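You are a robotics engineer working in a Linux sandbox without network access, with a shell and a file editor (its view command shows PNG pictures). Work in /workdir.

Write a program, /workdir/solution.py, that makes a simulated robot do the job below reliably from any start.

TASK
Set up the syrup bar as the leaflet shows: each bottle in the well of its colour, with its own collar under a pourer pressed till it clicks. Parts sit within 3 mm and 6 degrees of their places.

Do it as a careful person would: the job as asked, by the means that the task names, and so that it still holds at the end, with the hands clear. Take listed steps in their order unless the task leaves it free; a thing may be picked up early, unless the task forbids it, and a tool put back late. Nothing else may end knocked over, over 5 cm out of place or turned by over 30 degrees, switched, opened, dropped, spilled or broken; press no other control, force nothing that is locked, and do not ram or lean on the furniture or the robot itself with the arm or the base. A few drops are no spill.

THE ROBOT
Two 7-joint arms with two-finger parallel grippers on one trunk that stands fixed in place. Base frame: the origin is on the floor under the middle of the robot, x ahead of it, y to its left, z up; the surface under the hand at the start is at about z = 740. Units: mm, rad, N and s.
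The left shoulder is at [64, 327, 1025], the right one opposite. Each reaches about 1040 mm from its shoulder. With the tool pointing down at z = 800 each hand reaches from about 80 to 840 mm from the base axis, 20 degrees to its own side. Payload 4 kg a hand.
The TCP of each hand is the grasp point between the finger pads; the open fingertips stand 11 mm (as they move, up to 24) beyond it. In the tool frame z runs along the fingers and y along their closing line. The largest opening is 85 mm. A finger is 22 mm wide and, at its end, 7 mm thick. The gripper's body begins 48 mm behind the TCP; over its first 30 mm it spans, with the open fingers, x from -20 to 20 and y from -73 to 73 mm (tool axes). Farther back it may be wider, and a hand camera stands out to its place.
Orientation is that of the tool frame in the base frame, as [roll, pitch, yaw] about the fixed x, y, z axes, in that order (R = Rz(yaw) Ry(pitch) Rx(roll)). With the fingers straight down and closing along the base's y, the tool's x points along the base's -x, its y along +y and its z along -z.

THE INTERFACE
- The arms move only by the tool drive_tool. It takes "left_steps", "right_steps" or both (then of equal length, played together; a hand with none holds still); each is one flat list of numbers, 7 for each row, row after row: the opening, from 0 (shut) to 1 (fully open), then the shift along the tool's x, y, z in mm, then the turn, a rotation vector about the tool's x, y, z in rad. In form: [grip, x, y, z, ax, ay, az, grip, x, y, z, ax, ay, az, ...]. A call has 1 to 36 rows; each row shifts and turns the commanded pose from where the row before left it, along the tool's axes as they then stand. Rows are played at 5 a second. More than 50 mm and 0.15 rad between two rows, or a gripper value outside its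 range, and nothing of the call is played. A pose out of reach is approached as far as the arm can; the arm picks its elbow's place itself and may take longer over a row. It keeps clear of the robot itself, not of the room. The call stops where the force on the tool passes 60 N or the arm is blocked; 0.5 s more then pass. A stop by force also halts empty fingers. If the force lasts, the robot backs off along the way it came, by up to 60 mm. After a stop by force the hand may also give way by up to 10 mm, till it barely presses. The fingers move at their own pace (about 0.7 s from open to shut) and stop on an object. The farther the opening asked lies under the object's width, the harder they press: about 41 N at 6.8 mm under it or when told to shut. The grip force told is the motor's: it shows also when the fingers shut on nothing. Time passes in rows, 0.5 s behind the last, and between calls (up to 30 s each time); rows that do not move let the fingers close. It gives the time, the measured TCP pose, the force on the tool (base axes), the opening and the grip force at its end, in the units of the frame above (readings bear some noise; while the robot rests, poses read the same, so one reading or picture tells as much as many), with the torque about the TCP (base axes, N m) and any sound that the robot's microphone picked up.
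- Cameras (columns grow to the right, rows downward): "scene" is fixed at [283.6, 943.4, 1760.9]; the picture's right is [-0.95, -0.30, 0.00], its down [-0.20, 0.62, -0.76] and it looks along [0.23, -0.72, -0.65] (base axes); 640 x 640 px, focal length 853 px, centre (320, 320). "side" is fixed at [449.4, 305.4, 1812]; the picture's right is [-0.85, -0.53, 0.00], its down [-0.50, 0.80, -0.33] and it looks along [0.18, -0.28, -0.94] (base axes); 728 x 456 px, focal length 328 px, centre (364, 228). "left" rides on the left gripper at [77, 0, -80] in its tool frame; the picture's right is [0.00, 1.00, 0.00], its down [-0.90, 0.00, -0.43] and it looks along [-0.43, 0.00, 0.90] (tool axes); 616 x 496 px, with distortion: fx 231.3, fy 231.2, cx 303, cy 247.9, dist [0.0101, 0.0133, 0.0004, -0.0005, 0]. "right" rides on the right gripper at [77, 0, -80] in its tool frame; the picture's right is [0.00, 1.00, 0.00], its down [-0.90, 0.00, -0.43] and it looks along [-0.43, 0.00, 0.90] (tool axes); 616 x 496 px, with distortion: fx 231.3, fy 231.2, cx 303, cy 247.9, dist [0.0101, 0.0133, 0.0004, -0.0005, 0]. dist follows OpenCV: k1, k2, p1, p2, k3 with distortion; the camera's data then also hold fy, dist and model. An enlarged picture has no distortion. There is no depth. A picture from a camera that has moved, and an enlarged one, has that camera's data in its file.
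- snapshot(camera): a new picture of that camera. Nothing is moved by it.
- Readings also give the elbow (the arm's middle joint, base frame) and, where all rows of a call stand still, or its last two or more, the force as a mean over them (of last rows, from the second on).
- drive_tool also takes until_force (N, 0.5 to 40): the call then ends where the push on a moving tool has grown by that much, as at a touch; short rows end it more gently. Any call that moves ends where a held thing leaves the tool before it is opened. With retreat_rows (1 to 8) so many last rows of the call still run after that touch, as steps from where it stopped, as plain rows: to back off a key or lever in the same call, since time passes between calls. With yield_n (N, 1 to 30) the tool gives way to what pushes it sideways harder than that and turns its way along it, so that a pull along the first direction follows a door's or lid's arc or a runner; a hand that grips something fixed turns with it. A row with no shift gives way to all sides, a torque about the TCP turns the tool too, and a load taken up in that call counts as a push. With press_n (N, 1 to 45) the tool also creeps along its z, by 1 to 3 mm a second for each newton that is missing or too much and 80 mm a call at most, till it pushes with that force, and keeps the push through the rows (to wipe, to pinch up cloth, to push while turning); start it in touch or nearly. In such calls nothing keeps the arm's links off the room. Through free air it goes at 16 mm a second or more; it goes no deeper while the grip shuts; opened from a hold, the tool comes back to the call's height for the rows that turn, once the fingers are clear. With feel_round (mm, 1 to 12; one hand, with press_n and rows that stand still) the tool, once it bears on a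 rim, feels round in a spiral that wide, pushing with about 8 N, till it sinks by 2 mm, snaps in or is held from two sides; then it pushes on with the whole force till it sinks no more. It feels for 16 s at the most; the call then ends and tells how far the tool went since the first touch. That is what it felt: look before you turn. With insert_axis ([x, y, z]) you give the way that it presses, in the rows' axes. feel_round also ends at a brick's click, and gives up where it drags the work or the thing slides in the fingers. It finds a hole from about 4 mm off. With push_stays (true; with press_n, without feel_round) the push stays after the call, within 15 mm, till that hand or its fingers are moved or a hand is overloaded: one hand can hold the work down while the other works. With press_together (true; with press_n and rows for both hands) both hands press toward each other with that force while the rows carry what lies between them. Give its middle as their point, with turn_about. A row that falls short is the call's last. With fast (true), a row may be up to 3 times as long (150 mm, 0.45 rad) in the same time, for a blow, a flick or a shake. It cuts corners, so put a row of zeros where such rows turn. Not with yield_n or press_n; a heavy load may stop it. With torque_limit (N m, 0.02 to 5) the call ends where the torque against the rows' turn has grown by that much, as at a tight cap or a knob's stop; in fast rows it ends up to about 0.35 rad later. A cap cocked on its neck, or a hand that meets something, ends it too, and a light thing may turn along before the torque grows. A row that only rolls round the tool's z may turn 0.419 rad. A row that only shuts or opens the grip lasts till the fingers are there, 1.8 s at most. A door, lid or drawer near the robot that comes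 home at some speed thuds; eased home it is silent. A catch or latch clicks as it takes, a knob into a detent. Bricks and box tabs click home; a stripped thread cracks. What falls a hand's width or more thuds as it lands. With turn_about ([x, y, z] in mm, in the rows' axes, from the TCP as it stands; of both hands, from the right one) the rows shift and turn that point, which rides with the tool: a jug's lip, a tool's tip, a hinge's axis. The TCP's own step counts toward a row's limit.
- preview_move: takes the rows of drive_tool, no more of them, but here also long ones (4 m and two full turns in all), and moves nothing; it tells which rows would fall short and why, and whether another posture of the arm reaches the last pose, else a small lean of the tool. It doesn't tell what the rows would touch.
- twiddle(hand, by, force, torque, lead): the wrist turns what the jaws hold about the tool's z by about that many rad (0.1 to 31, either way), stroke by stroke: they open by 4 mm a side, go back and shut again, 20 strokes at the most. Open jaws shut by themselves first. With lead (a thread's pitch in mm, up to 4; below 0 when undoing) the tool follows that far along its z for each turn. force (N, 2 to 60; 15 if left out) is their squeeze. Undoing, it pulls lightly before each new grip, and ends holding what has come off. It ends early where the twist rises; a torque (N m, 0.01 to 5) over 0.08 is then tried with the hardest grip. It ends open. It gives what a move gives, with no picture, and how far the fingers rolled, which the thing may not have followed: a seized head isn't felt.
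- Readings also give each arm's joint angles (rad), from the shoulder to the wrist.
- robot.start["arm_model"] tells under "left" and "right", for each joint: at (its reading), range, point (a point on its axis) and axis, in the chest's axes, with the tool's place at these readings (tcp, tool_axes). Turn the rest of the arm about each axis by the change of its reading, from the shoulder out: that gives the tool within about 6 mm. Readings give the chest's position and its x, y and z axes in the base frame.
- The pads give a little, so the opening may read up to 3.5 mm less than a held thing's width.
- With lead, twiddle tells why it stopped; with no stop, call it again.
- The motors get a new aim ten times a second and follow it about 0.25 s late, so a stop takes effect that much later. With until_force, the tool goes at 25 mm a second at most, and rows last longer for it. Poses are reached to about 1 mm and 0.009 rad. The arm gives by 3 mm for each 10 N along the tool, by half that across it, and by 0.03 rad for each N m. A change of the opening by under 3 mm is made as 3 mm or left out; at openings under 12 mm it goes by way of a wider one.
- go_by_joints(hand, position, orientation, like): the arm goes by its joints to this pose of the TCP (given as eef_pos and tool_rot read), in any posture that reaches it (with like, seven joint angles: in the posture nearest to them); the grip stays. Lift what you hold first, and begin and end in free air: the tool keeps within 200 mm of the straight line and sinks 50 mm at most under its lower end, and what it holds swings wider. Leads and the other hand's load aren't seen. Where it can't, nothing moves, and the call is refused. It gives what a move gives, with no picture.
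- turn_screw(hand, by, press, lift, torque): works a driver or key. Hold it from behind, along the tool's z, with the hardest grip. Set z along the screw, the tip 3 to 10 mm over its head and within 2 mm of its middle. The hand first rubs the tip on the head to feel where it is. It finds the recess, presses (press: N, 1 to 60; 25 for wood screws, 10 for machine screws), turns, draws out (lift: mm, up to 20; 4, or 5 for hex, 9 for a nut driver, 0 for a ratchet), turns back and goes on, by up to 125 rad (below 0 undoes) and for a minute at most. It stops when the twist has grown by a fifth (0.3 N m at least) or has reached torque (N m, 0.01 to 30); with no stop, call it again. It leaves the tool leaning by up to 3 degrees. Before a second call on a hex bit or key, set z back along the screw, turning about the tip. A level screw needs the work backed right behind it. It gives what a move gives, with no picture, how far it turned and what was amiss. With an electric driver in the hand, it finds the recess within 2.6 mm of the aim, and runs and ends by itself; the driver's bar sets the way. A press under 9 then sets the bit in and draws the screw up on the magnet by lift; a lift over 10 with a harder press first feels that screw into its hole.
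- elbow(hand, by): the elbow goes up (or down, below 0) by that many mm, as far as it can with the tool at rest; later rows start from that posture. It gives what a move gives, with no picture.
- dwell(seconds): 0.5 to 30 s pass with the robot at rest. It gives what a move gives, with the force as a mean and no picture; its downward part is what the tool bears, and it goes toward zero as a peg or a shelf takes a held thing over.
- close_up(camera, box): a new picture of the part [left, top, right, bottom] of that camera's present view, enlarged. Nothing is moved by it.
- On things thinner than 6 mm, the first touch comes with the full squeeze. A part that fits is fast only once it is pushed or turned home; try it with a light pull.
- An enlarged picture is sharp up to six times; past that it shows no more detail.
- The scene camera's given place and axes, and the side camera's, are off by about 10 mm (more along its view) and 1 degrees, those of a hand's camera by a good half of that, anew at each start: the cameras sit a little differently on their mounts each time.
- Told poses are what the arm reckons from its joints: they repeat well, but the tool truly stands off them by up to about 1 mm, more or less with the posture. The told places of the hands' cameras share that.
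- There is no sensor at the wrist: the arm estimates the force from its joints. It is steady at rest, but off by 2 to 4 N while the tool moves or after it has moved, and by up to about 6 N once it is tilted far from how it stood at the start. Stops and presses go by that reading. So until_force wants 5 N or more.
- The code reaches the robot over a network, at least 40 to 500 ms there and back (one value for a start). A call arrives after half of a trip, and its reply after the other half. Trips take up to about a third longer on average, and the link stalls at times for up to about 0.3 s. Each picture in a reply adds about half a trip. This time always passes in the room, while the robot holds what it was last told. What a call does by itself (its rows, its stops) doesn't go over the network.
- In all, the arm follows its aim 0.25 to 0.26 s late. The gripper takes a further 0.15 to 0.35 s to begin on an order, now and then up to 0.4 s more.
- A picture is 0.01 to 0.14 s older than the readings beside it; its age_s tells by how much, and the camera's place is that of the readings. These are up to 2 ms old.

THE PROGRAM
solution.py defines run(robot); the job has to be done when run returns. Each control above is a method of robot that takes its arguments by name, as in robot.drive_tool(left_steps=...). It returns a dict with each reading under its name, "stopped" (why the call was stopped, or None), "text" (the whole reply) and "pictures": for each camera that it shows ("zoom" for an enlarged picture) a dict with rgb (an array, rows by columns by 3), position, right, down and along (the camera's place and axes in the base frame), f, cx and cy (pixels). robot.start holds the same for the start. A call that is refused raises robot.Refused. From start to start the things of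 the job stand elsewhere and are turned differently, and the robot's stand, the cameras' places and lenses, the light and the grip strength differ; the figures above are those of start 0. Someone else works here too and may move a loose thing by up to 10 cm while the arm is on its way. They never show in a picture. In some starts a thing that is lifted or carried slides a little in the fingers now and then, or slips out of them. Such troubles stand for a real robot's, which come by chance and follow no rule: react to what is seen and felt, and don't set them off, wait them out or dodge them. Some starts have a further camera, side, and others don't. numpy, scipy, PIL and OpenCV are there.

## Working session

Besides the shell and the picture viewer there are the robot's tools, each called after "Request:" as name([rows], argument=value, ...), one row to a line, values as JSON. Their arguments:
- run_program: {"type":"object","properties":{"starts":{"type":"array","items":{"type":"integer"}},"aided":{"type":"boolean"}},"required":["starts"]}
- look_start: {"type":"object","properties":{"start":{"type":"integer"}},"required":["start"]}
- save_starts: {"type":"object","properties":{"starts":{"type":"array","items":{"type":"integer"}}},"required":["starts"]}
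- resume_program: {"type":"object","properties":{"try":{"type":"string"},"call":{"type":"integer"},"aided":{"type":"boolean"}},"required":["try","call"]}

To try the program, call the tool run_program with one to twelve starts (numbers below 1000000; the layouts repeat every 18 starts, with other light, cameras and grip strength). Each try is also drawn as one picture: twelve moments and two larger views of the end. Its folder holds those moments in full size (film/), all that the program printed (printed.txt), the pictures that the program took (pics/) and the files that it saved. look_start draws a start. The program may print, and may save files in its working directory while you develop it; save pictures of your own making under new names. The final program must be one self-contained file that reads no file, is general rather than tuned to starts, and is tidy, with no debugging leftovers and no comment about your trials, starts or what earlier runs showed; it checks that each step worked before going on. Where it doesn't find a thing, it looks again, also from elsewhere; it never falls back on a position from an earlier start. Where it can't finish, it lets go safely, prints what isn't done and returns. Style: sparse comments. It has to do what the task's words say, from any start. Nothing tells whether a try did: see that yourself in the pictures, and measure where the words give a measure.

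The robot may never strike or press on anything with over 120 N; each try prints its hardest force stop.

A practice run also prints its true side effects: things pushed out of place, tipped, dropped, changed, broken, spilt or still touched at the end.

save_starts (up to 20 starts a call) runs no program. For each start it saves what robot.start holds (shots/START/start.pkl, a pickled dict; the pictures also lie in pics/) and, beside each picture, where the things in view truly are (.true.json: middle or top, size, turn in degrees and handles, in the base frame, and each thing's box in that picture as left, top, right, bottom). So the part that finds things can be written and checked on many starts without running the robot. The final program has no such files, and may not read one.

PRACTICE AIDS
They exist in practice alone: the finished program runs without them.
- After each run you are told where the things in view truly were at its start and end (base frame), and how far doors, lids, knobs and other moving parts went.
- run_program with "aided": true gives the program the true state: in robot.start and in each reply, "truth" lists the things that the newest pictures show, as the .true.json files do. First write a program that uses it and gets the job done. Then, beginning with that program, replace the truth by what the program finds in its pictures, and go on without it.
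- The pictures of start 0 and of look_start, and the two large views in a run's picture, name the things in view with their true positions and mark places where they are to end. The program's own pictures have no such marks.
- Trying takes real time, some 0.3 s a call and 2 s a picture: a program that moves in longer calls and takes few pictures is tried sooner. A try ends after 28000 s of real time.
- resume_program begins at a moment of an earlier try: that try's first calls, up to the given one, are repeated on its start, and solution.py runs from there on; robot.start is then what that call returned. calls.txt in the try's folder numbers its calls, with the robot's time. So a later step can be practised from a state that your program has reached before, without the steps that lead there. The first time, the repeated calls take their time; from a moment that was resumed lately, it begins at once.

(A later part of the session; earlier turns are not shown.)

```bash
cd /workdir; cp -r src src_036; cat src/b_see.py src/c_parts.py
```

```text
CAMERA_AT = np.array([77.0, 0.0, -80.0])
CAMERA_AXES = np.array([[0, 1, 0], [-1, 0, 0], [0, 0, 1]]) @ turn("y", 25.5)

# Hue range in degrees and least saturation, once the table's colour is balanced.
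HUES = {"red": (-8, 18, 0.36), "yellow": (41, 66, 0.45), "green": (88, 148, 0.25), "purple": (250, 310, 0.18),
        "blue": (196, 235, 0.2), "teal": (153, 192, 0.3), "pink": (318, 352, 0.33), "wood": (18, 40, 0.4)}


class Eye:
    """What is learnt about one hand camera: its offset on the mount and its colour gains."""

    def __init__(self):
        self.mount = np.zeros(6)
        self.gain = np.ones(3)


class View:
    def __init__(self, picture, eye, tool, gap):
        self.rgb, self.eye, self.tool, self.gap = picture["rgb"], eye, tool, gap
        self.f = picture["f"]
        self.centre = np.array([picture["cx"], picture["cy"]]) - 0.5
        self.place, self.axes = apply(tool, CAMERA_AT), CAMERA_AXES @ tool[:3, :3].T
        self.size = np.array(self.rgb.shape[1::-1])
        self.maps = {}

    def camera(self):
        mount = self.eye.mount
        return self.place + mount[:3] @ self.axes, cv2.Rodrigues(mount[3:])[0] @ self.axes

    def project(self, points):
        place, axes = self.camera()
        q = (points - place) @ axes.T
        return q[..., :2] / np.maximum(q[..., 2:], 5.0) * self.f + self.centre

    def faces(self, point):
        return dot(point - self.place, self.axes[2]) > 40

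    def scale(self, points):
        place, axes = self.camera()
        return self.f / np.maximum((points - place) @ axes[2], 5.0)

    def gradient(self, points, normal):
        """Pixels that each point's image goes along its normal for a mm's shift along x, y and z."""
        uv = self.project(points)
        return np.stack([dot(self.project(points + 0.01 * e) - uv, normal) * 100 for e in np.eye(3)], -1)

    def across(self, points, tangent, side):
        """Image normals of edges that run along tangent, pointing toward side."""
        uv = self.project(points)
        normal = unit(self.project(points + 0.1 * tangent) - uv)[:, ::-1] * [1, -1]
        return normal * np.sign(dot(self.project(points + 0.1 * side) - uv, normal))[:, None]

    def sample(self, image, points):
        """The image's values where these points show, NaN outside of it."""
        uv = self.project(points).astype(np.float32)
        flat = uv.reshape(-1, uv.shape[-2], 2) if uv.ndim > 2 else uv[None]
        out = cv2.remap(image, flat, None, cv2.INTER_LINEAR, borderValue=(np.nan,) * 4)
        return out.reshape(uv.shape[:-1] + image.shape[2:])

    def cover(self, hulls, margin):
        """The pixels that these convex bodies cover, each widened by the margin in mm."""
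        mask = np.zeros(self.rgb.shape[:2], np.uint8)
        place, axes = self.camera()
        for points in hulls:
            if ((points - place) @ axes[2]).max() > 10:
                hull = cv2.convexHull(self.project(points).clip(-2e4, 2e4).astype(np.int32))
                cv2.fillConvexPoly(mask, hull, 1)
                cv2.polylines(mask, [hull], True, 1, int(2 * margin * np.median(self.scale(points)) + 1))
        return mask > 0

    def map(self, name):
        """The balanced picture, a mix of its channels, a mask, or how much each pixel looks like the named stuff."""
        image = self.maps.pop(name) if name in self.maps else self.make_map(name)
        self.maps = dict([*self.maps.items()][-7:] + [(name, image)])
        return image

    def make_map(self, name):
        if name == "rgb":
            return cv2.GaussianBlur(self.rgb * self.eye.gain.astype(np.float32), (0, 0), 0.6)
        if isinstance(name, tuple):
            return self.map("rgb") @ np.float32(name)
        if name == "hsv":
            return cv2.cvtColor(self.map("rgb"), cv2.COLOR_RGB2HSV)
        if name == "hand":
            return self.cover([apply(self.tool, hull) for hull in finger_hulls(self.gap)], 1.2)
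        if name == "edges":
            return edge_distances(cv2.GaussianBlur(np.sqrt(self.map("rgb")), (0, 0), 1.1))
        hue, sat, val = cv2.split(self.map("hsv"))
        if name == "dark":
            return ramp(val, 0.62, 0.42) * ramp(sat, 0.45, 0.3)
        if name == "steel":
            return ramp(sat, 0.19, 0.11)
        if name == "straws":
            pink, teal = (cv2.GaussianBlur(ramp(abs(hue - middle), 32, 24) * ramp(sat, 0.12, 0.22), (0, 0), self.f / 45)
                          for middle in (326, 160))
            return ramp(np.minimum(pink, teal), 0.01, 0.09)
        low, high, least = HUES[name]
        if name in ("yellow", "wood"):
            hue = hue + 10 * ramp(sat, 0.66, 0.78)
        off = abs((hue - (low + high) / 2 + 180) % 360 - 180) - (high - low) / 2
        return ramp(off, 2.5, -2.5) * ramp(sat, least - 0.06, least + 0.06) * ramp(val, 0.1, 0.2)


def edge_distances(image):
    """For each of twelve directions, every pixel's distance to the nearest edge that faces that way."""
    dx, dy = (cv2.Sobel(image, cv2.CV_32F, *order) * 1000 for order in ((1, 0), (0, 1)))
    edge = cv2.Canny(dx.astype(np.int16), dy.astype(np.int16), 55, 100, L2gradient=True) > 0
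    facing = np.arctan2((2 * dx * dy).sum(-1), (dx * dx - dy * dy).sum(-1))
    return np.array([cv2.distanceTransform(np.uint8(~edge | (np.cos(facing - k * np.pi / 6) < 0.8)), cv2.DIST_L2, 5)
                     for k in range(12)])


def ramp(value, zero, one):
    return np.clip((value - zero) / (one - zero), 0, 1)


def finger_hulls(gap):
    """Convex bodies in the tool frame that make up the fingers and the palm."""
    half, tip = gap / 2, tip_reach(gap)
    hulls = [box((-20, 20), (-38, 38), (-50, -70))]
    for side in (1, -1):
        hulls += [hull * [1, side, 1] for hull in (
            np.vstack([box((-11, 8.5), (half, half + 7.5), (tip,)), box((-11, 11), (half, half + 7.5), (tip - 38,))]),
            box((-8, 8), (half + 5, half + 13.5), (tip - 6, tip - 40)),
            np.vstack([box((-9, 9), (half + 3, half + 17), (tip - 30,)),
                       box((-10, 10), (half, half + 29), (tip - 41, tip - 55))]),
            np.vstack([box((-20, 20), (half - 1, half + 14), (tip - 37,)), box((-20, 20), (4, 22), (-62,))]),
            np.vstack([box((-12, 12), (half + 10, half + 29), (tip - 43,)), box((-12, 12), (45, 70), (-75,))]))]
    return hulls


def grid(xs, ys, z):
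    x, y = np.meshgrid(xs, ys, indexing="ij")
    return np.stack([x, y, np.full(x.shape, float(z))], -1)


def balance(views):
    """Sets a camera's gains so that the table top shows in its true colour at brightness 1."""
    points = grid(np.arange(340, 860, 8.0), np.arange(-500, 500, 8.0), TABLE)
    seen = np.vstack([v.sample(v.rgb.astype(np.float32), points).reshape(-1, 3) for v in views])
    seen = seen[np.isfinite(seen[:, 0])]
    seen = seen[(seen.min(1) > 0.55 * seen.max(1)) & (seen[:, 1] > 60) & (seen.max(1) < 250)]
    level = np.median(seen[:, 1])
    views[0].eye.gain = np.array([1.05, 1, 0.8]) / np.median(seen / seen[:, 1:2], 0) / level


def find_edges(image, uv, normal, reach):
    """Offset along each normal to the steepest rise of the image, with that slope and the value past it."""
    steps = np.arange(-reach - 2, reach + 2.1, 0.5)
    at = uv[:, None] + normal[:, None] * steps[:, None]
    line = map_coordinates(image, [at[..., 1], at[..., 0]], order=1, cval=np.nan)
    slope = gaussian_filter1d(line, 2, axis=1, order=1)
    slope[~np.isfinite(line).all(1)] = 0
    rows = np.arange(len(uv))
    best = slope[:, 4:-4].argmax(1) + 4
    before, peak, after = (slope[rows, best + d] for d in (-1, 0, 1))
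    fine = 0.25 * (before - after) / np.minimum(before - 2 * peak + after, -1e-9)
    peak = np.where((peak >= before) & (peak >= after), peak, 0)
    return steps[best] + fine.clip(-0.5, 0.5), peak, line[rows, best + 4]


def rack_edges():
    """Points on the edges of the rack's top, each with the direction toward the teal side."""
    circle = ring(1, 0, 40)
    points = [circle * 25.68 + [*at, 0] for at in WELLS] + [circle[::2] * 7.41 + [*at, 0] for at in HOLES]
    inward = [circle] * 6 + [circle[::2]] * 2
    for a, b, count, way in (((RACK_BACK, -215), (RACK_BACK, 215), 40, (-1, 0)),
                             ((RACK_FRONT, -215), (RACK_FRONT, 215), 40, (1, 0)),
                             ((-55, RACK_END), (65, RACK_END), 14, (0, -1)),
                             ((-55, -RACK_END), (65, -RACK_END), 14, (0, 1))):
        points.append(np.linspace([*a, 0], [*b, 0], count))
        inward.append(np.tile([*way, 0], (count, 1)))
    return np.vstack(points) + UP * RACK_TOP, np.vstack(inward)


def fingertip_edges(gap):
    """Points on the fingertips' outline in the tool frame, with each edge's direction and its outer side."""
    points, tangent, side = [], [], []
    tip, half = tip_reach(gap), gap / 2 - 0.12
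    for s in (1, -1):
        for a, b, out in (((8.45, half + 1.5, tip), (8.45, half + 5, tip), (1, 0, 1)),
                          ((8, half, tip), (-8, half, tip), (0, -1, 0)),
                          ((-11, half, tip - 3), (-11, half, tip - 25), (0, -1, 0))):
            line = np.linspace(a, b, 8) * [1, s, 1]
            points.append(line)
            tangent.append(np.tile(unit(line[-1] - line[0]), (8, 1)))
            side.append(np.tile(np.multiply(out, [1, s, 1]), (8, 1)))
    return np.vstack(points), np.vstack(tangent), np.vstack(side)


def calibrate(views, rack):
    """Fits the rack's pose and the cameras' mounts to the edges of the rack and of the fingertips."""
    points, inward = rack_edges()
    eyes = list({id(v.eye): v.eye for v in views}.values())
    rack = rack.copy()
    wobble = np.zeros((len(views), 6))
    spread = np.r_[50, 50, 10, 1, np.tile([8, 8, 8, 0.015, 0.015, 0.015], len(eyes)),
                   np.tile([0.4, 0.4, 0.4, 0.001, 0.001, 0.001], len(views))]
    for reach in (22, 16, 12, 8, 6, 4, 3, 2, 1.5, 1.5):
        frame = pose(turn("z", rack[3]), rack[:3])
        blocks = []
        for k, view in enumerate(views):
            place, axes = view.camera()
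            rgb = view.map("rgb")
            world, way = apply(frame, points), inward @ frame[:3, :3].T
            world += wobble[k, :3] + np.cross(wobble[k, 3:], world - place)
            sets = [(world, np.cross(way, UP), way, rgb[..., 1] - 0.8 * rgb[..., 0], 0.01, 0.28)]
            if reach < 10:
                tips, tangent, side = fingertip_edges(view.gap)
                rot = view.tool[:3, :3].T
                sets.append((apply(view.tool, tips), tangent @ rot, side @ rot, rgb[..., 1], 0.04, 0.55))
            for on_finger, (at, tangent, side, image, least_slope, least_past) in enumerate(sets):
                normal, scale = view.across(at, tangent, side), view.scale(at)
                offset, slope, past = find_edges(image, view.project(at), normal, max(3, int(reach * np.median(scale))))
                ok = (slope > least_slope) & (past > least_past)
                at, g = at[ok], view.gradient(at[ok], normal[ok])
                spin = np.cross(at - place, g)
                jac = np.zeros((len(at), len(spread)))
                jac[:, 4 + 6 * eyes.index(view.eye):][:, :6] = np.c_[-g @ axes.T, spin @ axes.T]
                if not on_finger:
                    jac[:, :4] = np.c_[g, np.cross(at - rack[:3], g)[:, 2]]
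                    jac[:, 4 + 6 * (len(eyes) + k):][:, :6] = np.c_[g, spin]
                blocks.append((jac, offset[ok], np.maximum(reach / 4 * scale[ok], 0.5)))
        jac, offset, sigma = (np.concatenate(part) for part in zip(*blocks))
        held = np.r_[0, 0, rack[2] - TABLE, 0, np.concatenate([eye.mount for eye in eyes]), wobble.ravel()]
        step, rest = solve(jac, offset, sigma, held, spread)
        rack += step[:4] * [1, 1, 1, 180 / np.pi]
        for k, eye in enumerate(eyes):
            eye.mount = eye.mount + step[4 + 6 * k:][:6]
        wobble += step[4 + 6 * len(eyes):].reshape(-1, 6)
    return pose(turn("z", rack[3]), rack[:3]), np.mean(abs(rest) < 1)


def solve(jac, offset, sigma, held, spread):
    """A robust Gauss-Newton step for parameters that now lie at held, with a prior of that spread about zero."""
    rest = offset
    for _ in range(6):
        weighed = jac.T / (sigma ** 2 + rest ** 2) / 4
        step = np.linalg.solve(weighed @ jac + np.diag(spread ** -2.0), weighed @ offset - held / spread ** 2)
        rest = offset - jac @ step
    return step, rest
# Weights on red, green and blue that rise from the table (or from white) into each stuff.
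CONTRAST = {"red": (0.75, -0.55, -0.3), "yellow": (0.42, 0.25, -0.87), "green": (-0.62, 0.77, -0.15),
            "purple": (0.05, -0.66, 0.76), "blue": (-0.6, 0.0, 0.79), "pink": (0.66, -0.75, 0.07),
            "wood": (0.7, -0.17, -0.7), "teal": (-0.8, 1.0, 0.0), "dark": (-0.15, -0.15, -0.1),
            "bright": (0.2, 0.2, 0.2)}
LYING, FALLEN = turn("y", 90), turn("x", -107.9)


def marks(stuff, weight, points):
    return [(stuff, weight / len(points), point) for point in np.asarray(points, float)]


def flat(xs, ys, z):
    return box(xs, ys, (z,))


class Rest:
    """A way for a thing to rest on the table, with the marks that it then shows around its origin."""

    def __init__(self, marks, rot=np.eye(3), height=0.0, yaws=(0,)):
        self.marks, self.frame, self.yaws = marks, pose(rot, (0, 0, height)), yaws


class Part:
    """A loose thing. Its frame has the origin under its middle and z up, as it stands in the finished bar."""

    def __init__(self, kind, colour=None):
        self.kind, self.colour = kind, colour
        self.name = f"{colour} {kind}" if colour else kind
        self.small = kind in ("collar", "pourer")
        self.frame, self.circles, self.misses = None, [], 0
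        self.placed = self.perched = self.sure = False
        around = range(0, 360, 10)
        if kind == "bottle":
            self.pieces = [(colour, lathe((23, 0), (24.8, 2), (24.8, 52))), ("plain", lathe((25, 51), (25, 85))),
                           (colour, lathe((24.8, 85), (24.8, 96), (24, 105), (22, 112), (19, 118), (16, 122))),
                           ("plain", lathe((11.8, 122), (11.8, 146), (10.9, 148)))]
            self.circles = [(colour, 8.9, 148.0), ("plain", 10.9, 148.0)]
            self.solids = [(25, 0, 122), (12, 122, 148)]
            self.rests = [
                Rest(marks(colour, 0.4, ring(10, 20, 4)) + marks(colour, 0.6, ring(16, 104, 8))
                     + marks(colour, -0.4, ring(42, 112, 8))),
                Rest(marks(colour, 1, flat((8, 20, 90, 102, 112), (-13, 0, 13), 28))
                     + marks(colour, -0.5, flat((10, 60, 110), (-40, 40), 24))
                     + marks(colour, -0.4, flat((-20, 136), (0,), 24)), LYING, 25, around)]
        elif kind == "collar":
            self.pieces = [(colour, lathe((17.5, 0), (18, 0.6), (18, 11.4), (17.5, 12)))]
            self.circles = [(colour, 17.6, 12.0), (colour, -12.8, 12.0)]
            self.solids = [(18, 0, 12)]
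            self.rests = [
                Rest(marks(colour, 1, ring(15.3, 8, 12)) + marks(colour, -0.8, ring(26, 8, 12))
< truncated lines 293-300 >
...           self.solids = [(16, 0, 20), (5, 20, 48)]
            self.rests = [
                Rest(marks("dark", 0.75, flat((3, 9, 15), (-11, 0, 11), 16))
                     + marks("steel", 0.4, flat((29, 34, 39, 44), (0,), 16))
                     + marks("dark", -0.3, flat((-11, 30), (-11, 11), 16))
                     + marks("dark", -0.3, flat((3, 15), (-24, 24), 16))
                     + marks("steel", -0.3, flat((34, 44), (-10, 10), 16)), LYING, 16, around),
                Rest(marks("dark", 0.75, ring(12, 12, 10)) + marks("steel", 0.3, box((0,), (0,), (32, 44)))
                     + marks("dark", -0.7, ring(24, 12, 10))),
                Rest([], turn("y", 101.4), 18.9, around), Rest([], turn("y", 112.8), 21.2, around)]
        elif kind == "cup":
            self.pieces = [("plain", lathe((25, 0), (25, 86))), (None, lathe((18, 86), (19, 120)))]
            self.circles = [("dark", 22.8, 86.0), ("plain", 25.0, 86.0)]
            self.solids = [(25, 0, 86), (20, 86, 120)]
            self.rests = [
                Rest(marks("straws", 0.7, ring(8, 108, 6)) + marks("dark", 0.7, ring(19, 86, 10))
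                     + marks("dark", -0.3, ring(30, 86, 10)) + marks("straws", -0.5, ring(50, 108, 8))),
                Rest(marks("straws", 0.7, flat((98, 110), (-8, 8), 28))
                     + marks("steel", 0.4, flat((10, 40, 70), (-12, 12), 28))
                     + marks("steel", -0.4, flat((10, 40, 70), (-38, 38), 28))
                     + marks("straws", -0.3, flat((40, 160), (0,), 28)), LYING, 25, around)]
        elif kind == "post":
            self.pieces = [("wood", lathe((6, 0), (7, 1), (7, 190))), ("plain", lathe((4, 190), (4, 203), (2, 207.9)))]
            self.circles = [("bright", 2.0, 208.0), ("plain", 7.0, 190.0)]
            self.solids = [(7, 0, 190), (4, 190, 208)]
            self.rests = [
                Rest([]),
                Rest(marks("wood", 0.9, flat(range(6, 190, 20), (0,), 8)) + marks("steel", 0.2, [(200, 0, 8)])
                     + marks("wood", -0.5, flat((20, 100, 180), (-16, 16), 8))
                     + marks("wood", -0.3, flat((-12, 206), (0,), 8)), LYING, 7, range(0, 360, 3))]
        elif kind == "sign":
            self.pieces = [("pink", box((-156, 156), (-4, 4), (0, 50)))] + [
                ("pink", box((132 * s, 156 * s), (-14, 14), (0, 19))) for s in (1, -1)]
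            self.solids = []
            ends = (-148, -130, -110, 110, 130, 148)
            self.rests = [
                Rest(marks("pink", 1, box(ends, (0,), (12, 44))) + marks("pink", -0.5, flat(ends, (-20, 20), 52))
                     + marks("pink", -0.4, flat((-172, 172), (0,), 28)), yaws=range(0, 180, 2)),
                Rest(marks("pink", 0.5, flat(ends, (6,), 21)) + marks("pink", 0.5, flat(ends, (39,), 11))
                     + marks("pink", -0.5, flat(ends, (-20, 62), 11))
                     + marks("pink", -0.4, flat((-172, 172), (22,), 11)), FALLEN, 19.2, range(0, 360, 2))]
        elif kind == "block":
            self.pieces = [("wood", box((-60, 60), (-25, 25), (0, BLOCK_TOP)))]
            self.rests = [
                Rest(marks("wood", 1, flat((-52, -12, 12, 52), (-18, 0, 18), BLOCK_TOP))
                     + marks("wood", -0.6, flat((-50, 0, 50), (-42, 42), BLOCK_TOP))
                     + marks("wood", -0.4, flat((-76, 76), (-15, 15), BLOCK_TOP)), yaws=range(0, 180, 3))]

    @property
    def settled(self):
        """Whether it is at its place: done, or perched there and still to be put right."""
        return self.placed or self.perched

    @property
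    def rest(self):
        return self.rest_at(self.frame)

    def rest_at(self, frame):
        return min(self.rests, key=lambda rest: abs(rest.frame[2, 2] - frame[2, 2]))

    def lookalikes(self):
        """Frames that a distant look may mix up with its own: a lying thing reversed, a pourer in any way."""
        if self.kind in ("bottle", "cup", "post") and self.frame[2, 2] < 0.7:
            return [self.frame, self.frame @ pose(turn("x", 180), (0, 0, self.solids[0][2]))]
        if self.kind != "pourer" or self.perched:
            return [self.frame]
        cap, heading = apply(self.frame, (0, 0, 9)), np.degrees(np.arctan2(*self.frame[1::-1, 2]))
        floor = self.frame[2, 3] - self.rest.frame[2, 3]
        others = [pose(turn("z", heading + yaw)) @ rest.frame for rest in self.rests for yaw in rest.yaws[::2]]
        return [self.frame] + [shifted(frame, (*(cap - apply(frame, (0, 0, 9)))[:2], floor)) for frame in others]

    def hulls(self, frame=None):
        return [apply(self.frame if frame is None else frame, points) for _, points in self.pieces]

    def middle(self, frame=None):
        return np.vstack(self.hulls(frame)).mean(0)

    def edges(self, view, frame):
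        """Runs of edge points: each with its normals into the stuff, the stuff, and the pixels that hide it."""
        hulls = self.hulls(frame)
        far = [np.linalg.norm(hull.mean(0) - view.place) for hull in hulls]
        for k, ((stuff, _), world) in enumerate(zip(self.pieces, hulls)):
            if stuff is None:
                continue
            uv = view.project(world)
            order = cv2.convexHull(uv.astype(np.float32), returnPoints=False).ravel()
            order = np.r_[order, order[0]]
            sides = np.diff(uv[order], axis=0)
            length = np.r_[0, np.cumsum(np.linalg.norm(np.diff(world[order], axis=0), axis=1) + 1e-6)]
            at = np.linspace(0, length[-1], int(np.clip(length[-1] / 2, 24, 160)), endpoint=False) + 0.5
            points = np.stack([np.interp(at, length, world[order, d]) for d in range(3)], -1)
            normal = unit(sides[np.searchsorted(length, at) - 1])[:, ::-1] * [1, -1]
            normal *= np.sign(dot(uv.mean(0) - view.project(points), normal))[:, None]
            nearer = [hull for j, hull in enumerate(hulls) if j != k and (far[j] < far[k] or self.kind == "sign")]
            yield points, normal, stuff, view.cover(nearer, 0.7)
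        for stuff, radius, z in self.circles:
            if dot(view.place - apply(frame, [0, 0, z]), frame[:3, 2]) * (1 if z else -1) > 15:
                count = int(12 + 3 * abs(radius))
                points = apply(frame, ring(abs(radius), z, count))
                out = ring(np.sign(radius), 0, count) @ frame[:3, :3].T
                above = [hull for hull, (_, own) in zip(hulls, self.pieces) if own[:, 2].min() >= z > 0]
                yield points, view.across(points, np.cross(out, frame[:3, 2]), -out), stuff, view.cover(above, 0)


class Rack:
    @staticmethod
    def edges(view, frame):
        points, inward = rack_edges()
        points, inward = apply(frame, points), inward @ frame[:3, :3].T
        yield points, view.across(points, np.cross(inward, UP), inward), "teal", False


RACK_REST = Rest(marks("teal", 1, flat((-30, 34, 64), range(-216, 217, 72), RACK_TOP))
                 + marks("teal", -0.5, flat((-90, 100), range(-200, 201, 80), RACK_TOP))
                 + marks("teal", -0.5, flat((-30, 50), (-260, 260), RACK_TOP)), yaws=range(-30, 31, 2))
LEAFLET_LEAN = pose(turn("y", 29))
LEAFLET_REST = Rest(
    marks("teal", 1, apply(LEAFLET_LEAN, box((0,), (-14, -26, -172, -184), (58, 68))))
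    + marks("teal", 0.5, apply(LEAFLET_LEAN, box((0,), (-43, -71, -100, -128, -156), (36, 54))))
    + marks("teal", -0.5, apply(LEAFLET_LEAN, box((0,), (-20, -100, -180), (6, 86))))
    + marks("teal", -0.3, apply(LEAFLET_LEAN, box((0,), (8, -202), (30, 60))))
    + marks("steel", 0.3, apply(LEAFLET_LEAN, box((0,), (20, 185, -175), (95, 130)))), yaws=range(-24, 25, 3))


def search(views, rest, region, step, table, hidden=(), count=1):
    """The likeliest frames of a thing that rests so within the region, each with its score."""
    pad = int(max(np.linalg.norm(point[:2]) for _, _, point in rest.marks) / step) + 1
    nx, ny = int((region[1] - region[0]) / step) + 1, int((region[3] - region[2]) / step) + 1
    xs, ys = region[0] + step * np.arange(-pad, nx + pad), region[2] + step * np.arange(-pad, ny + pad)
    masks = [view.map("hand") | view.cover(hidden, 1.5) for view in views]
    weights = np.array([(view.f / np.linalg.norm(grid(xs, ys, table) - view.place, axis=-1)) ** 2 for view in views])
    layers = {}
    for stuff, z in {(stuff, round(point[2])) for stuff, _, point in rest.marks}:
        seen = np.array([view.sample(np.where(mask, np.float32("nan"), view.map(stuff)), grid(xs, ys, table + z))
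                         for view, mask in zip(views, masks)])
        total = (weights * np.isfinite(seen)).sum(0) + 0.01 * (len(views) - 1) + 1e-6
        layers[stuff, z] = (np.nansum(weights * seen, 0) / total).astype(np.float32)
    best, best_yaw = np.full((nx, ny), -9.0), np.zeros((nx, ny))
    for yaw in rest.yaws:
        score, rot = np.zeros((nx, ny), np.float32), turn("z", yaw)
        for stuff, weight, point in rest.marks:
            i, j = np.round((rot @ point)[:2] / step).astype(int) + pad
            score += weight * layers[stuff, round(point[2])][i:i + nx, j:j + ny]
        best_yaw[score > best] = yaw
        best = np.maximum(best, score)
    found = []
    for _ in range(count):
        i, j = np.unravel_index(cv2.blur(best, (3, 3)).argmax(), best.shape)
        found.append((pose(turn("z", best_yaw[i, j]), (xs[i + pad], ys[j + pad], table)) @ rest.frame, best[i, j]))
        cv2.circle(best, (int(j), int(i)), int(16 / step), -9.0, -1)
    return found


def outline(view, thing, frame, masked, floor=0.0):
    """Points on the edges that the thing shows in this view, with normals into the stuff and its name."""
    shown = []
    for points, normal, stuff, covered in thing.edges(view, frame):
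        free = (view.sample((~(covered | masked)).astype(np.float32), points) > 0.99) & (points[:, 2] > floor)
        if free.any():
            shown.append((points[free], normal[free], stuff))
    return shown


def fit(views, thing, frame, twists, reaches=(5, 3, 1.5, 1), hidden=(), floor=0.0):
    """Moves the frame along the twists till the thing's edges lie on the pictures' edges.

    Each twist is a shift and a turn about the frame's origin, as large as one may expect. Returns the
    frame and the share of the thing's outline that the pictures bear out, NaN if hardly any of it shows.
    """
    twists, held, share = np.asarray(twists, float), np.zeros(len(twists)), 0.0
    views = [view for view in views if view.faces(frame[:3, 3])]
    masks = [view.map("hand") | view.cover(hidden, 1.5) for view in views]
    for reach in reaches:
        blocks, total = [], 0
        for view, masked in zip(views, masks):
            for points, normal, stuff in outline(view, thing, frame, masked, floor):
                if stuff == "plain":
                    continue
                scale = view.scale(points)
                offset, slope, _ = find_edges(view.map(CONTRAST[stuff]), view.project(points), normal,
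                                              int(reach * np.median(scale) + 1.5))
                ok = slope > 0.005 / max(1, view.f / 600)
                g = view.gradient(points, normal)
                jac = np.c_[g, np.cross(points - frame[:3, 3], g)] @ twists.T
                blocks.append((jac[ok], offset[ok], np.maximum(reach / 4 * scale[ok], 0.5),
                               np.maximum(0.7 * scale[ok], 1.0)))
                total += len(points)
        if total < 12:
            return frame, np.nan
        jac, offset, sigma, near = (np.concatenate(column) for column in zip(*blocks))
        step, rest = solve(jac, offset, sigma, held, np.ones(len(twists)))
        held += step
        move = step @ twists
        frame = pose(cv2.Rodrigues(move[3:])[0] @ frame[:3, :3], frame[:3, 3] + move[:3])
        share = (abs(rest) < near).sum() / total
    return frame, share


def in_front(view, hulls, point):
    far = np.linalg.norm(point - view.place)
    return [hull for hull in hulls if np.linalg.norm(hull.mean(0) - view.place) < far]


def edge_share(view, points, normal, motions, blur):
    """For each of the motions, the share of these outline points that it brings onto edges facing their way."""
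    facing = np.round(np.arctan2(normal[:, 1], normal[:, 0]) * 12 / np.pi).astype(int) % 12
    weight = 1 / np.sqrt(np.bincount(facing)[facing] + 4)
    u, v = np.moveaxis(view.project(apply(motions, points)).round().clip(0, view.size - 1).astype(int), -1, 0)
    off = view.map("edges")[facing, v, u] / np.maximum(blur * view.scale(points), 1.5)
    return np.exp(-0.5 * off ** 2) @ weight / weight.sum()


def match(views, part, frame, twists, others=(), floor=0.0, pivot=None):
    """Like fit, for close views: tries many poses and goes by the edges' directions. Tells the worst view's share."""
    shown = []
    for view in views:
        masked = view.map("hand") | view.cover(in_front(view, others, part.middle(frame)), 1.5)
        runs = outline(view, part, frame, masked, floor)
        if sum(len(run[0]) for run in runs) >= 12:
            shown.append([view] + [np.concatenate([run[k] for run in runs]) for k in (0, 1)])
    if not shown:
        return frame, np.nan
    pivot = frame[:3, 3] if pivot is None else pivot
    random, best = np.random.default_rng(0), np.zeros((1, len(twists)))
    for spread, blur in ((1.2, 1.2), (0.4, 0.7), (0.15, 0.5), (0.06, 0.5), (0.02, 0.5)):
        tried = np.vstack([best, np.repeat(best, 1500 // len(best), 0)])
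        tried[len(best):] += random.normal(0, spread, tried[len(best):].shape)
        moves = tried @ twists
        motions = pose(Rotation.from_rotvec(moves[:, 3:]).as_matrix(), pivot + moves[:, :3]) @ pose(pos=-pivot)
        shares = np.array([edge_share(*run, motions, blur) for run in shown])
        order = np.argsort(0.01 * (tried ** 2).sum(1) - shares.mean(0))
        best = tried[order[:15]]
    return motions[order[0]] @ frame, shares[:, order[0]].min()


def best_of(matches):
    return max(matches, key=lambda result: np.nan_to_num(result[1]))


def table_twists(rest, spread=6.0):
    return np.diag([1, 1, 0, 0, 0, 1 / 40])[[0, 1, 5][:2 + (len(rest.yaws) > 1)]] * spread


def sightings(views, part, rest, region, table, hidden, count, step=3.0):
    """Frames that the part may have in this rest, each with how well the pictures bear it out, the best first."""
    found = []
    for frame, score in search(views, rest, region, step, table, hidden, count):
        if score > 0.15:
            reaches = (9, 5, 3, 1.5, 1) if part.kind in ("bottle", "block", "cup") else (5, 3, 1.5, 1)
            frame, share = fit(views, part, frame, table_twists(rest), reaches, hidden)
            found.append((np.sqrt(score * np.nan_to_num(share)), frame))
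    found.sort(key=lambda sighting: -sighting[0])
    return [(quality, frame) for k, (quality, frame) in enumerate(found)
            if all(np.linalg.norm((frame - other)[:3, 3]) > 25 for _, other in found[:k])]
```

```bash
cd /workdir; cat src/d_plan.py
```

```text
UPPER_ARM, FOREARM, WRIST = 420.0, 314.0, 310.0
FULL_REACH = 727.0
ELBOW_UP = [0, 0.2, 0, 1.7, 0, 0.9, 0]
WIDE = 85.0
MARGIN, LOW_MARGIN, PLANNED_SQUEEZE, MOST_SQUEEZE = 22.0, 34.0, 10.0, 14.0
ASIDE = ring(110, 0, 8)


def attitude(azimuth, tilt, roll=0.0):
    """Tool axes with the camera toward the azimuth and the fingers tilted from straight down toward the camera."""
    return turn("z", azimuth) @ turn("x", roll) @ turn("y", np.negative(tilt)) @ np.diag([1.0, -1, -1])


def attitude_angles(frame):
    x, y, z = frame[:3, :3].T
    azimuth = np.arctan2(y[0], -y[1])
    ahead = np.array([np.cos(azimuth), np.sin(azimuth), 0])
    return np.degrees([azimuth, np.arctan2(z @ ahead, x @ ahead), np.arcsin(-y[2])])


def posture(shoulder, tools):
    """With the elbow up: shoulder-to-wrist distance, wrist and elbow points, and the three wrist angles."""
    z = tools[..., :3, 2]
    wrist = tools[..., :3, 3] - WRIST * z
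    span = np.linalg.norm(wrist - shoulder, axis=-1, keepdims=True)
    out = (wrist - shoulder) / span
    up = unit(UP - out * out[..., 2:])
    foot = (UPPER_ARM ** 2 - FOREARM ** 2 + span ** 2) / (2 * span)
    elbow = shoulder + foot * out + np.sqrt(np.maximum(UPPER_ARM ** 2 - foot ** 2, 0)) * up
    fore = unit(wrist - elbow)
    hinge = unit(np.cross(fore, z))
    return (span[..., 0], wrist, elbow, angle_about(np.cross(up, out), hinge, fore), angle_about(fore, z, hinge),
            angle_about(hinge, -tools[..., :3, 1], z))


def strain(shoulder, tools):
    """How awkward these tool poses are for the arm; infinite where they are out of its range."""
    span, _, _, twist, bend, roll = posture(shoulder, tools)
    cost = (ramp(span, 690, FULL_REACH) + ramp(span, 400, 300) + 1.5 * ramp(bend, 35, 10) + ramp(bend, 98, 113)
            + ramp(abs(twist), 90, 140) + ramp(abs(roll), 120, 160) + abs(roll) / 400)
    out = (span > FULL_REACH) | (span < 300) | (bend < 10) | (bend > 113) | (abs(twist) > 140) | (abs(roll) > 160)
    return np.where(out, np.inf, cost)


def hand_spheres(gap):
    """Centres and radii, in the tool frame, of spheres that fill out the hand."""
    half, tip = gap / 2, tip_reach(gap)
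    finger = ([(x, half + 3.6, tip - back, 3.6) for x in (-7.4, 0, 7.4) for back in (3.6, 11, 20, 30)]
              + [(x, half + 9.5, tip - back, 4) for x in (-4, 4) for back in (10, 18, 26)]
              + [(0, half + 12, tip - 35, 10), (0, half + 20, tip - 48, 12), (0, 56, -74, 14), (0, 38, -88, 15),
                 (0, (half + 78) / 2, (tip - 122) / 2, 12), (0, 18, -69, 21), (56, 24, -151, 26)]
              + [(x, y, z, 7) for x in (-13, 13) for y, z in ((half + 9, tip - 43), ((half + 22) / 2, tip / 2 - 52))])
    body = ([(0, 0, -98, 38), (78, 0, -102, 24), (52, 0, -114, 14), (56, 0, -151, 26), (-44, 0, -94, 18),
             (-44, 0, -112, 18)] + [(0, 0, z, 48) for z in range(-140, -330, -35)])
    return np.vstack([finger, np.multiply(finger, [1, -1, 1, 1]), body])


class Solid:
    """A box, or a cylinder about z if a radius is given."""

    def __init__(self, frame, xs=(0, 0), ys=(0, 0), zs=(0, 0), radius=None):
        spans = np.array([xs, ys, zs] if radius is None else [(-radius, radius)] * 2 + [zs], float)
        self.frame, self.radius = frame @ pose(pos=spans.mean(1)), radius
        self.half = abs(spans[:, 1] - spans[:, 0]) / 2
        self.corners = apply(frame, box(*spans))

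    def distance(self, points):
        local = (points - self.frame[:3, 3]) @ self.frame[:3, :3]
        over = abs(local) - self.half
        if self.radius is not None:
            over = np.stack([np.hypot(local[:, 0], local[:, 1]) - self.radius, over[:, 2]], -1)
        return np.linalg.norm(np.maximum(over, 0), axis=-1) + np.minimum(over.max(-1), 0)


def solids_of(part, frame=None):
    frame = part.frame if frame is None else frame
    if part.kind == "sign":
        return [Solid(frame, *zip(points.min(0), points.max(0))) for _, points in part.pieces]
    return [Solid(frame, zs=(low, high), radius=radius) for radius, low, high in part.solids]


def clearance(centres, radii, solids, most=30.0):
    """For each set of spheres, how near it comes to any solid."""
    flat_centres = centres.reshape(-1, 3)
    flat_radii = np.broadcast_to(radii, centres.shape[:-1]).ravel()
    near = np.full(len(flat_radii), most)
    low, high = (flat_centres.T - flat_radii - most).copy(), (flat_centres.T + flat_radii + most).copy()
    for solid in solids:
        a, b = solid.corners.min(0), solid.corners.max(0)
        beside = (low[0] < b[0]) & (high[0] > a[0]) & (low[1] < b[1]) & (high[1] > a[1])
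        close = np.flatnonzero(beside & (low[2] < b[2]))
        near[close] = np.minimum(near[close], solid.distance(flat_centres[close]) - flat_radii[close])
    return near.reshape(centres.shape[:-1]).min(-1)


def arm_spheres(shoulder, tools, gap):
    hand = hand_spheres(gap)
    _, wrist, elbow, *_ = posture(shoulder, tools)
    fore = wrist[:, None] + (elbow - wrist)[:, None] * np.array([0.2, 0.45, 0.7])[:, None]
    return np.concatenate([apply(tools, hand[:, :3]), fore], 1), np.r_[hand[:, 3], 55, 60, 65]


class Grasp:
    """The tool's pose in a part's frame: the part's point `at` lies `deep` behind the fingertips."""

    def __init__(self, width, tilt, at, deep, aside=0.0, cost=0.0, final=True, along=0.0, roll=0.0):
        rot = attitude(0, tilt, roll)
        self.width, self.cost, self.final = width, cost, final
        self.point = np.array([along, 0, at], float)
        self.frame = pose(rot, self.point - rot @ [-aside * np.sign(tilt), 0, tip_reach(width) - deep])

    def moved(self, by):
        self.point, self.frame = apply(by, self.point), by @ self.frame
        return self


def from_top(width, at, floor, tilts, aside=0.0, along=0.0, roll=0.0, final=True):
    """Grasps along a standing part whose lowest finger corner stays at the floor height."""
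    grasps = []
    for tilt in tilts:
        sin, cos = abs(np.sin(np.radians(tilt))), np.cos(np.radians(tilt))
        shift = aside * min(1, abs(tilt) / 25)
        cost = abs(tilt - 5) / 60 + abs(along) / 60 + abs(roll) / 8
        deep = (at - floor - (11 - shift) * sin) / cos
        grasps.append(Grasp(width, tilt, at, deep, shift, cost, final and not roll, along, roll))
    return grasps


def from_side(width, at, depth, tilts, cost=0.0, final=True, floor=-np.inf):
    """Grasps across a lying part that reach this deep past its axis, and along it not below the floor."""
    grasps = []
    for tilt in tilts:
        sin, cos = np.sin(np.radians(tilt)), np.cos(np.radians(tilt))
        deep = (depth - 11 * abs(cos)) / sin
        for side in (1, -1):
            grasps.append(Grasp(width, tilt * side, max(at, floor + deep * cos + 11 * sin), deep,
                                cost=cost + abs(tilt - 50) / 120, final=final and tilt <= 90))
    return grasps


def fallen_sign_grasps():
    """Grasps at a foot's corner, by which it can be stood up, and across its panel, by which it can be moved."""
    grasps = []
    for end, lean, side in product((144, -144), (44, 49, 54, 59), (1, -1)):
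        sin, cos = np.sin(np.radians(lean)), np.cos(np.radians(lean))
        tip = (end, -side * (4.8 + 11 * cos), 1.2 + 11 * sin)
        grasps.append(Grasp(24, lean * side, 0, 0, final=False).moved(pose(turn("z", 90), tip)))
    for azimuth in (0, 180):
        middle = pose(FALLEN.T) @ pose(turn("z", azimuth), (0, 23.8, -19.2))
        grasps += [grasp.moved(middle) for grasp in from_top(50, 10, 1.2, (-20, 0, 15, 30), final=False)]
    return grasps


def grasps_for(part, frame, fine):
    standing = frame[2, 2] > 0.7
    leans = [*range(-30, 51, 5)] if fine else [-30, -20, -10, 0, 10, 20, 28, 35, 42, 50]
    sides = [*range(35, 141, 5)] if fine else [35, 45, 55, 65, 78, 90, 105, 120, 135]
    steep = [tilt for tilt in sides if 60 < tilt < 125]
    if part.kind == "bottle":
        return from_top(24, 138, 124, leans) if standing else from_side(50, 60, 20, sides, final=False)
    if part.kind == "collar":
        return from_top(36, 6, 1.3, leans, aside=5) if standing else from_side(36, 7, 15, sides, floor=1)
    if part.kind == "cup":
        return from_top(50, 79, 66, leans) if standing else from_side(50, 55, 20, sides)
    if part.kind == "post":
        return from_top(14, 182, 165, leans + [-42]) if standing else from_side(14, 170, 5.5, sides) + [
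            Grasp(14, tilt * side, 176, 1.5, -8, cost=0.5) for tilt in (50, 65) for side in (1, -1)]
    if part.kind == "sign" and not standing:
        return fallen_sign_grasps()
    if part.kind == "sign":
        return [grasp for along in (0, 40, -40, 80, -80) for roll in ((0, 6, -6, 12, -12, 18, -18) if fine else (0,))
                for grasp in from_top(8, 41, 25, leans + [57], along=along, roll=roll)]
    if standing:
        return from_top(31.5, 10, 1.5, leans, aside=3)
    end_to_end = [Grasp(48, 0, 24, deep, cost=0.6, final=False, roll=roll) for deep in (13, 10) for roll in (90, -90)]
    return (from_side(31.5, 9, 14, sides, floor=0.5) + from_side(31.5, 9, 9, steep, 0.6, floor=0.5) + end_to_end
            + from_side(7.5, 35, 12, sides, 0.8, False) + from_side(7.5, 35, 7, steep, 1.0, False)
            + fine * (from_side(31.5, 9, 5, steep, 1.5, False) + from_side(7.5, 38, 4, steep, 1.5, False)))


def twins(part, frame, fine):
    """The frames that the part may be said to have, by its symmetry."""
    frames = frame @ pose(turn("z", np.arange(0, 360, 180 if part.kind == "sign" else 4 if fine else 12)))
    if part.kind == "collar" and frame[2, 2] < 0.7:
        frames = np.concatenate([frames, frames @ pose(turn("x", 180), (0, 0, 12))])
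    return frames


def rate(shoulder, tools, gaps, solids, table, rise, own=()):
    """Cost and finger opening for coming straight down from rise above each of these tool poses, around own."""
    cost = strain(shoulder, tools) + strain(shoulder, shifted(tools, UP * rise)).clip(0, None) * 0.3
    cost[tools[:, 2, 2] > -0.15] = np.inf
    best, opening = np.full(len(tools), np.inf), np.zeros(len(tools))
    ok = np.flatnonzero(np.isfinite(cost))
    for k, gap in enumerate(gaps):
        if len(ok):
            centres, radii = arm_spheres(shoulder, tools[ok], gap)
            over_table = centres[..., 2] - radii - table
            room = np.minimum(clearance(centres, radii, solids), np.where(radii > 5, over_table - 4, 99).min(-1))
            room = np.minimum(room, clearance(centres + UP * 14, radii, solids))
            rolled = abs(tools[ok, 2, 1]) > 0.05
            for up in (5, 10, 16, 24) if rolled.any() else ():
                room[rolled] *= clearance(centres[rolled] + UP * up, radii, own) > 1
            extra = np.where((room < 1.5) | (over_table.min(-1) < 0.8), np.inf, 2 * ramp(room, 14, 1.5) ** 2 + 0.5 * k)
            opening[ok] = np.where(extra < best[ok], gap, opening[ok])
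            best[ok] = np.minimum(best[ok], extra)
            ok = ok[extra > 0.5 * (k + 1)]
    return cost + best, opening


def eased(length, speed):
    """Shares of a way of this length at which rows end: short steps at both ends, speed at most between."""
    marks = [0.0]
    while marks[-1] < length or len(marks) < 2:
        marks.append(marks[-1] + min(speed, 14 + 0.7 * marks[-1], 12 + 0.45 * (length - marks[-1])))
    return np.array(marks[1:]) / marks[-1]


def line(start, end, speed=45.0):
    swing = Rotation.from_matrix(start[:3, :3].T @ end[:3, :3]).as_rotvec()
    way = end[:3, 3] - start[:3, 3]
    share = eased(max(np.linalg.norm(way), 350 * np.linalg.norm(swing)), speed)[:, None]
    return pose(start[:3, :3] @ Rotation.from_rotvec(share * swing).as_matrix(), start[:3, 3] + share * way)


def crossings(start, end, body, table, speed, keep_tilt):
    """Ways for these spheres from over start to over end, the lowest and plainest first."""
    first, last = attitude_angles(start), attitude_angles(end)
    last[0] = first[0] + (last[0] - first[0] + 180) % 360 - 180
    other = last - [360 * np.sign(last[0] - first[0] + 1e-9), 0, 0]
    hang = [(frame[2, 3] - apply(frame, body[:, :3])[:, 2] + body[:, 3]).max() for frame in (start, end)]
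    near_by = np.linalg.norm((end - start)[:2, 3]) + 3 * angle_between(start, end) < 60
    for height, goal, dip in product((0,) * int(near_by) + (175, 215, 255, 300, 350), (last, other),
                                     (0,) if keep_tilt else (0, 0.5, 1)):
        a, b = (shifted(frame, UP * max(0, table + height + h - frame[2, 3])) for frame, h in zip((start, end), hang))
        sweep = np.linalg.norm(goal - first) + dip * (abs(first[1]) + abs(goal[1]))
        share = np.r_[0, eased(max(np.linalg.norm((b - a)[:3, 3]), 6.2 * sweep), speed)][:, None]
        angles = first + share * (goal - first)
        angles[:, 1:] *= 1 - dip * np.sin(np.pi * share)
        yield pose(attitude(*angles.T), a[:3, 3] + share * (b - a)[:3, 3])


def arch(start, across, end):
    up, down = (int(top[2, 3] > foot[2, 3] + 0.01) for top, foot in ((across[0], start), (across[-1], end)))
    return np.concatenate([line(start, across[0], 40)] * up + [across[1:]] + [line(across[-1], end, 40)] * down)


def lowered(start, across, end, free):
    """The crossing with a single hump, no higher than it must be to stay where the poses are free."""
    drops = np.arange(0, 300, 12.0)
    tools = shifted(np.repeat(across[:, None], len(drops) - 1, 1), -UP * drops[1:, None])
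    height = across[:, 2, 3] - drops[free(tools.reshape(-1, 4, 4)).reshape(len(across), -1).cumprod(1).sum(1)]
    height[[0, -1]] = np.maximum(height[[0, -1]], (start[2, 3], end[2, 3]))
    height = np.minimum(np.maximum.accumulate(height), np.maximum.accumulate(height[::-1])[::-1])
    apart = abs(np.arange(len(across))[:, None] - np.arange(len(across)))
    return shifted(across, UP * ((height - 50 * apart).max(1) - across[:, 2, 3])[:, None])


def within_reach(shoulder, tools, limit):
    """The poses, drawn toward the shoulder where the wrist would be farther from it than the limit."""
    out = posture(shoulder, tools)[1] - shoulder
    spare = np.linalg.norm(out[:, :2], axis=1) - np.sqrt(np.maximum(limit ** 2 - out[:, 2] ** 2, 0))
    return shifted(tools, -unit(out * (1, 1, 0)) * np.maximum(spare, 0)[:, None])


def route(shoulder, start, end, gap, solids, table, squeeze, load=np.zeros((0, 3)), keep_tilt=False):
    """Tool poses from start to end, clear of everything on the table, or None. A load is carried low.

    squeeze: how much of the usual margin may be given up. load: carried points in the tool frame.
    """
    limit = max(712, *posture(shoulder, np.array([start, end]))[0])
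    body = np.vstack([hand_spheres(gap), np.c_[load, np.zeros(len(load))]])

    def room(tools):
        centres, radii = arm_spheres(shoulder, tools, gap)
        centres, radii = np.concatenate([centres, apply(tools, load)], 1), np.r_[radii, np.zeros(len(load))]
        return np.minimum(clearance(centres, radii, solids, 40.0), (centres[..., 2] - radii).min(-1) - table + 2)

    def roomy(tools):
        tools = within_reach(shoulder, tools, limit)
        return (room(tools) > LOW_MARGIN) & np.isfinite(strain(shoulder, tools))

    def slack(tools):
        tools = np.concatenate([start[None], tools])
        span, _, _, twist, bend, roll = posture(shoulder, tools)
        if (span[1:].min() < 280 or bend[1:].min() < min(10, bend[0]) or bend[1:].max() > max(114, bend[0])
                or abs(np.diff([roll, twist])).max() > 60 or abs(roll[1:]).max() > 168):
            return -np.inf
        dense = np.concatenate([tools[1:], (tools[1:] + tools[:-1]) / 2])
        off = np.min([np.linalg.norm((dense - frame)[:, :2, 3], axis=1) + 2 * angle_between(dense, frame)
                      for frame in (start, end)], 0)
        spare = room(dense)
        return (spare - np.minimum(MARGIN, 0.4 * off)).min() if spare.min() > 0 else -np.inf

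    def whole(lead, across):
        return np.concatenate([lead[1:], within_reach(shoulder, arch(lead[-1], across, end), limit)])

    for lead in [start[None]] + [np.concatenate([[start], line(start, shifted(start, way), 25)]) for way in ASIDE]:
        lead = within_reach(shoulder, lead, limit)
        if len(lead) > 1 and slack(lead[1:]) < -squeeze:
            continue
        best, most = None, -squeeze
        for across in crossings(lead[-1], end, body, table, 38 if len(load) else 45, keep_tilt):
            spare = min(slack(whole(lead, across)), 0)
            if spare > most:
                best, most = across, spare
            if most == 0:
                break
        if best is not None:
            low = whole(lead, lowered(lead[-1], best, end, roomy)) if len(load) else None
            return low if len(load) and slack(low) >= most else whole(lead, best)
    return None
```

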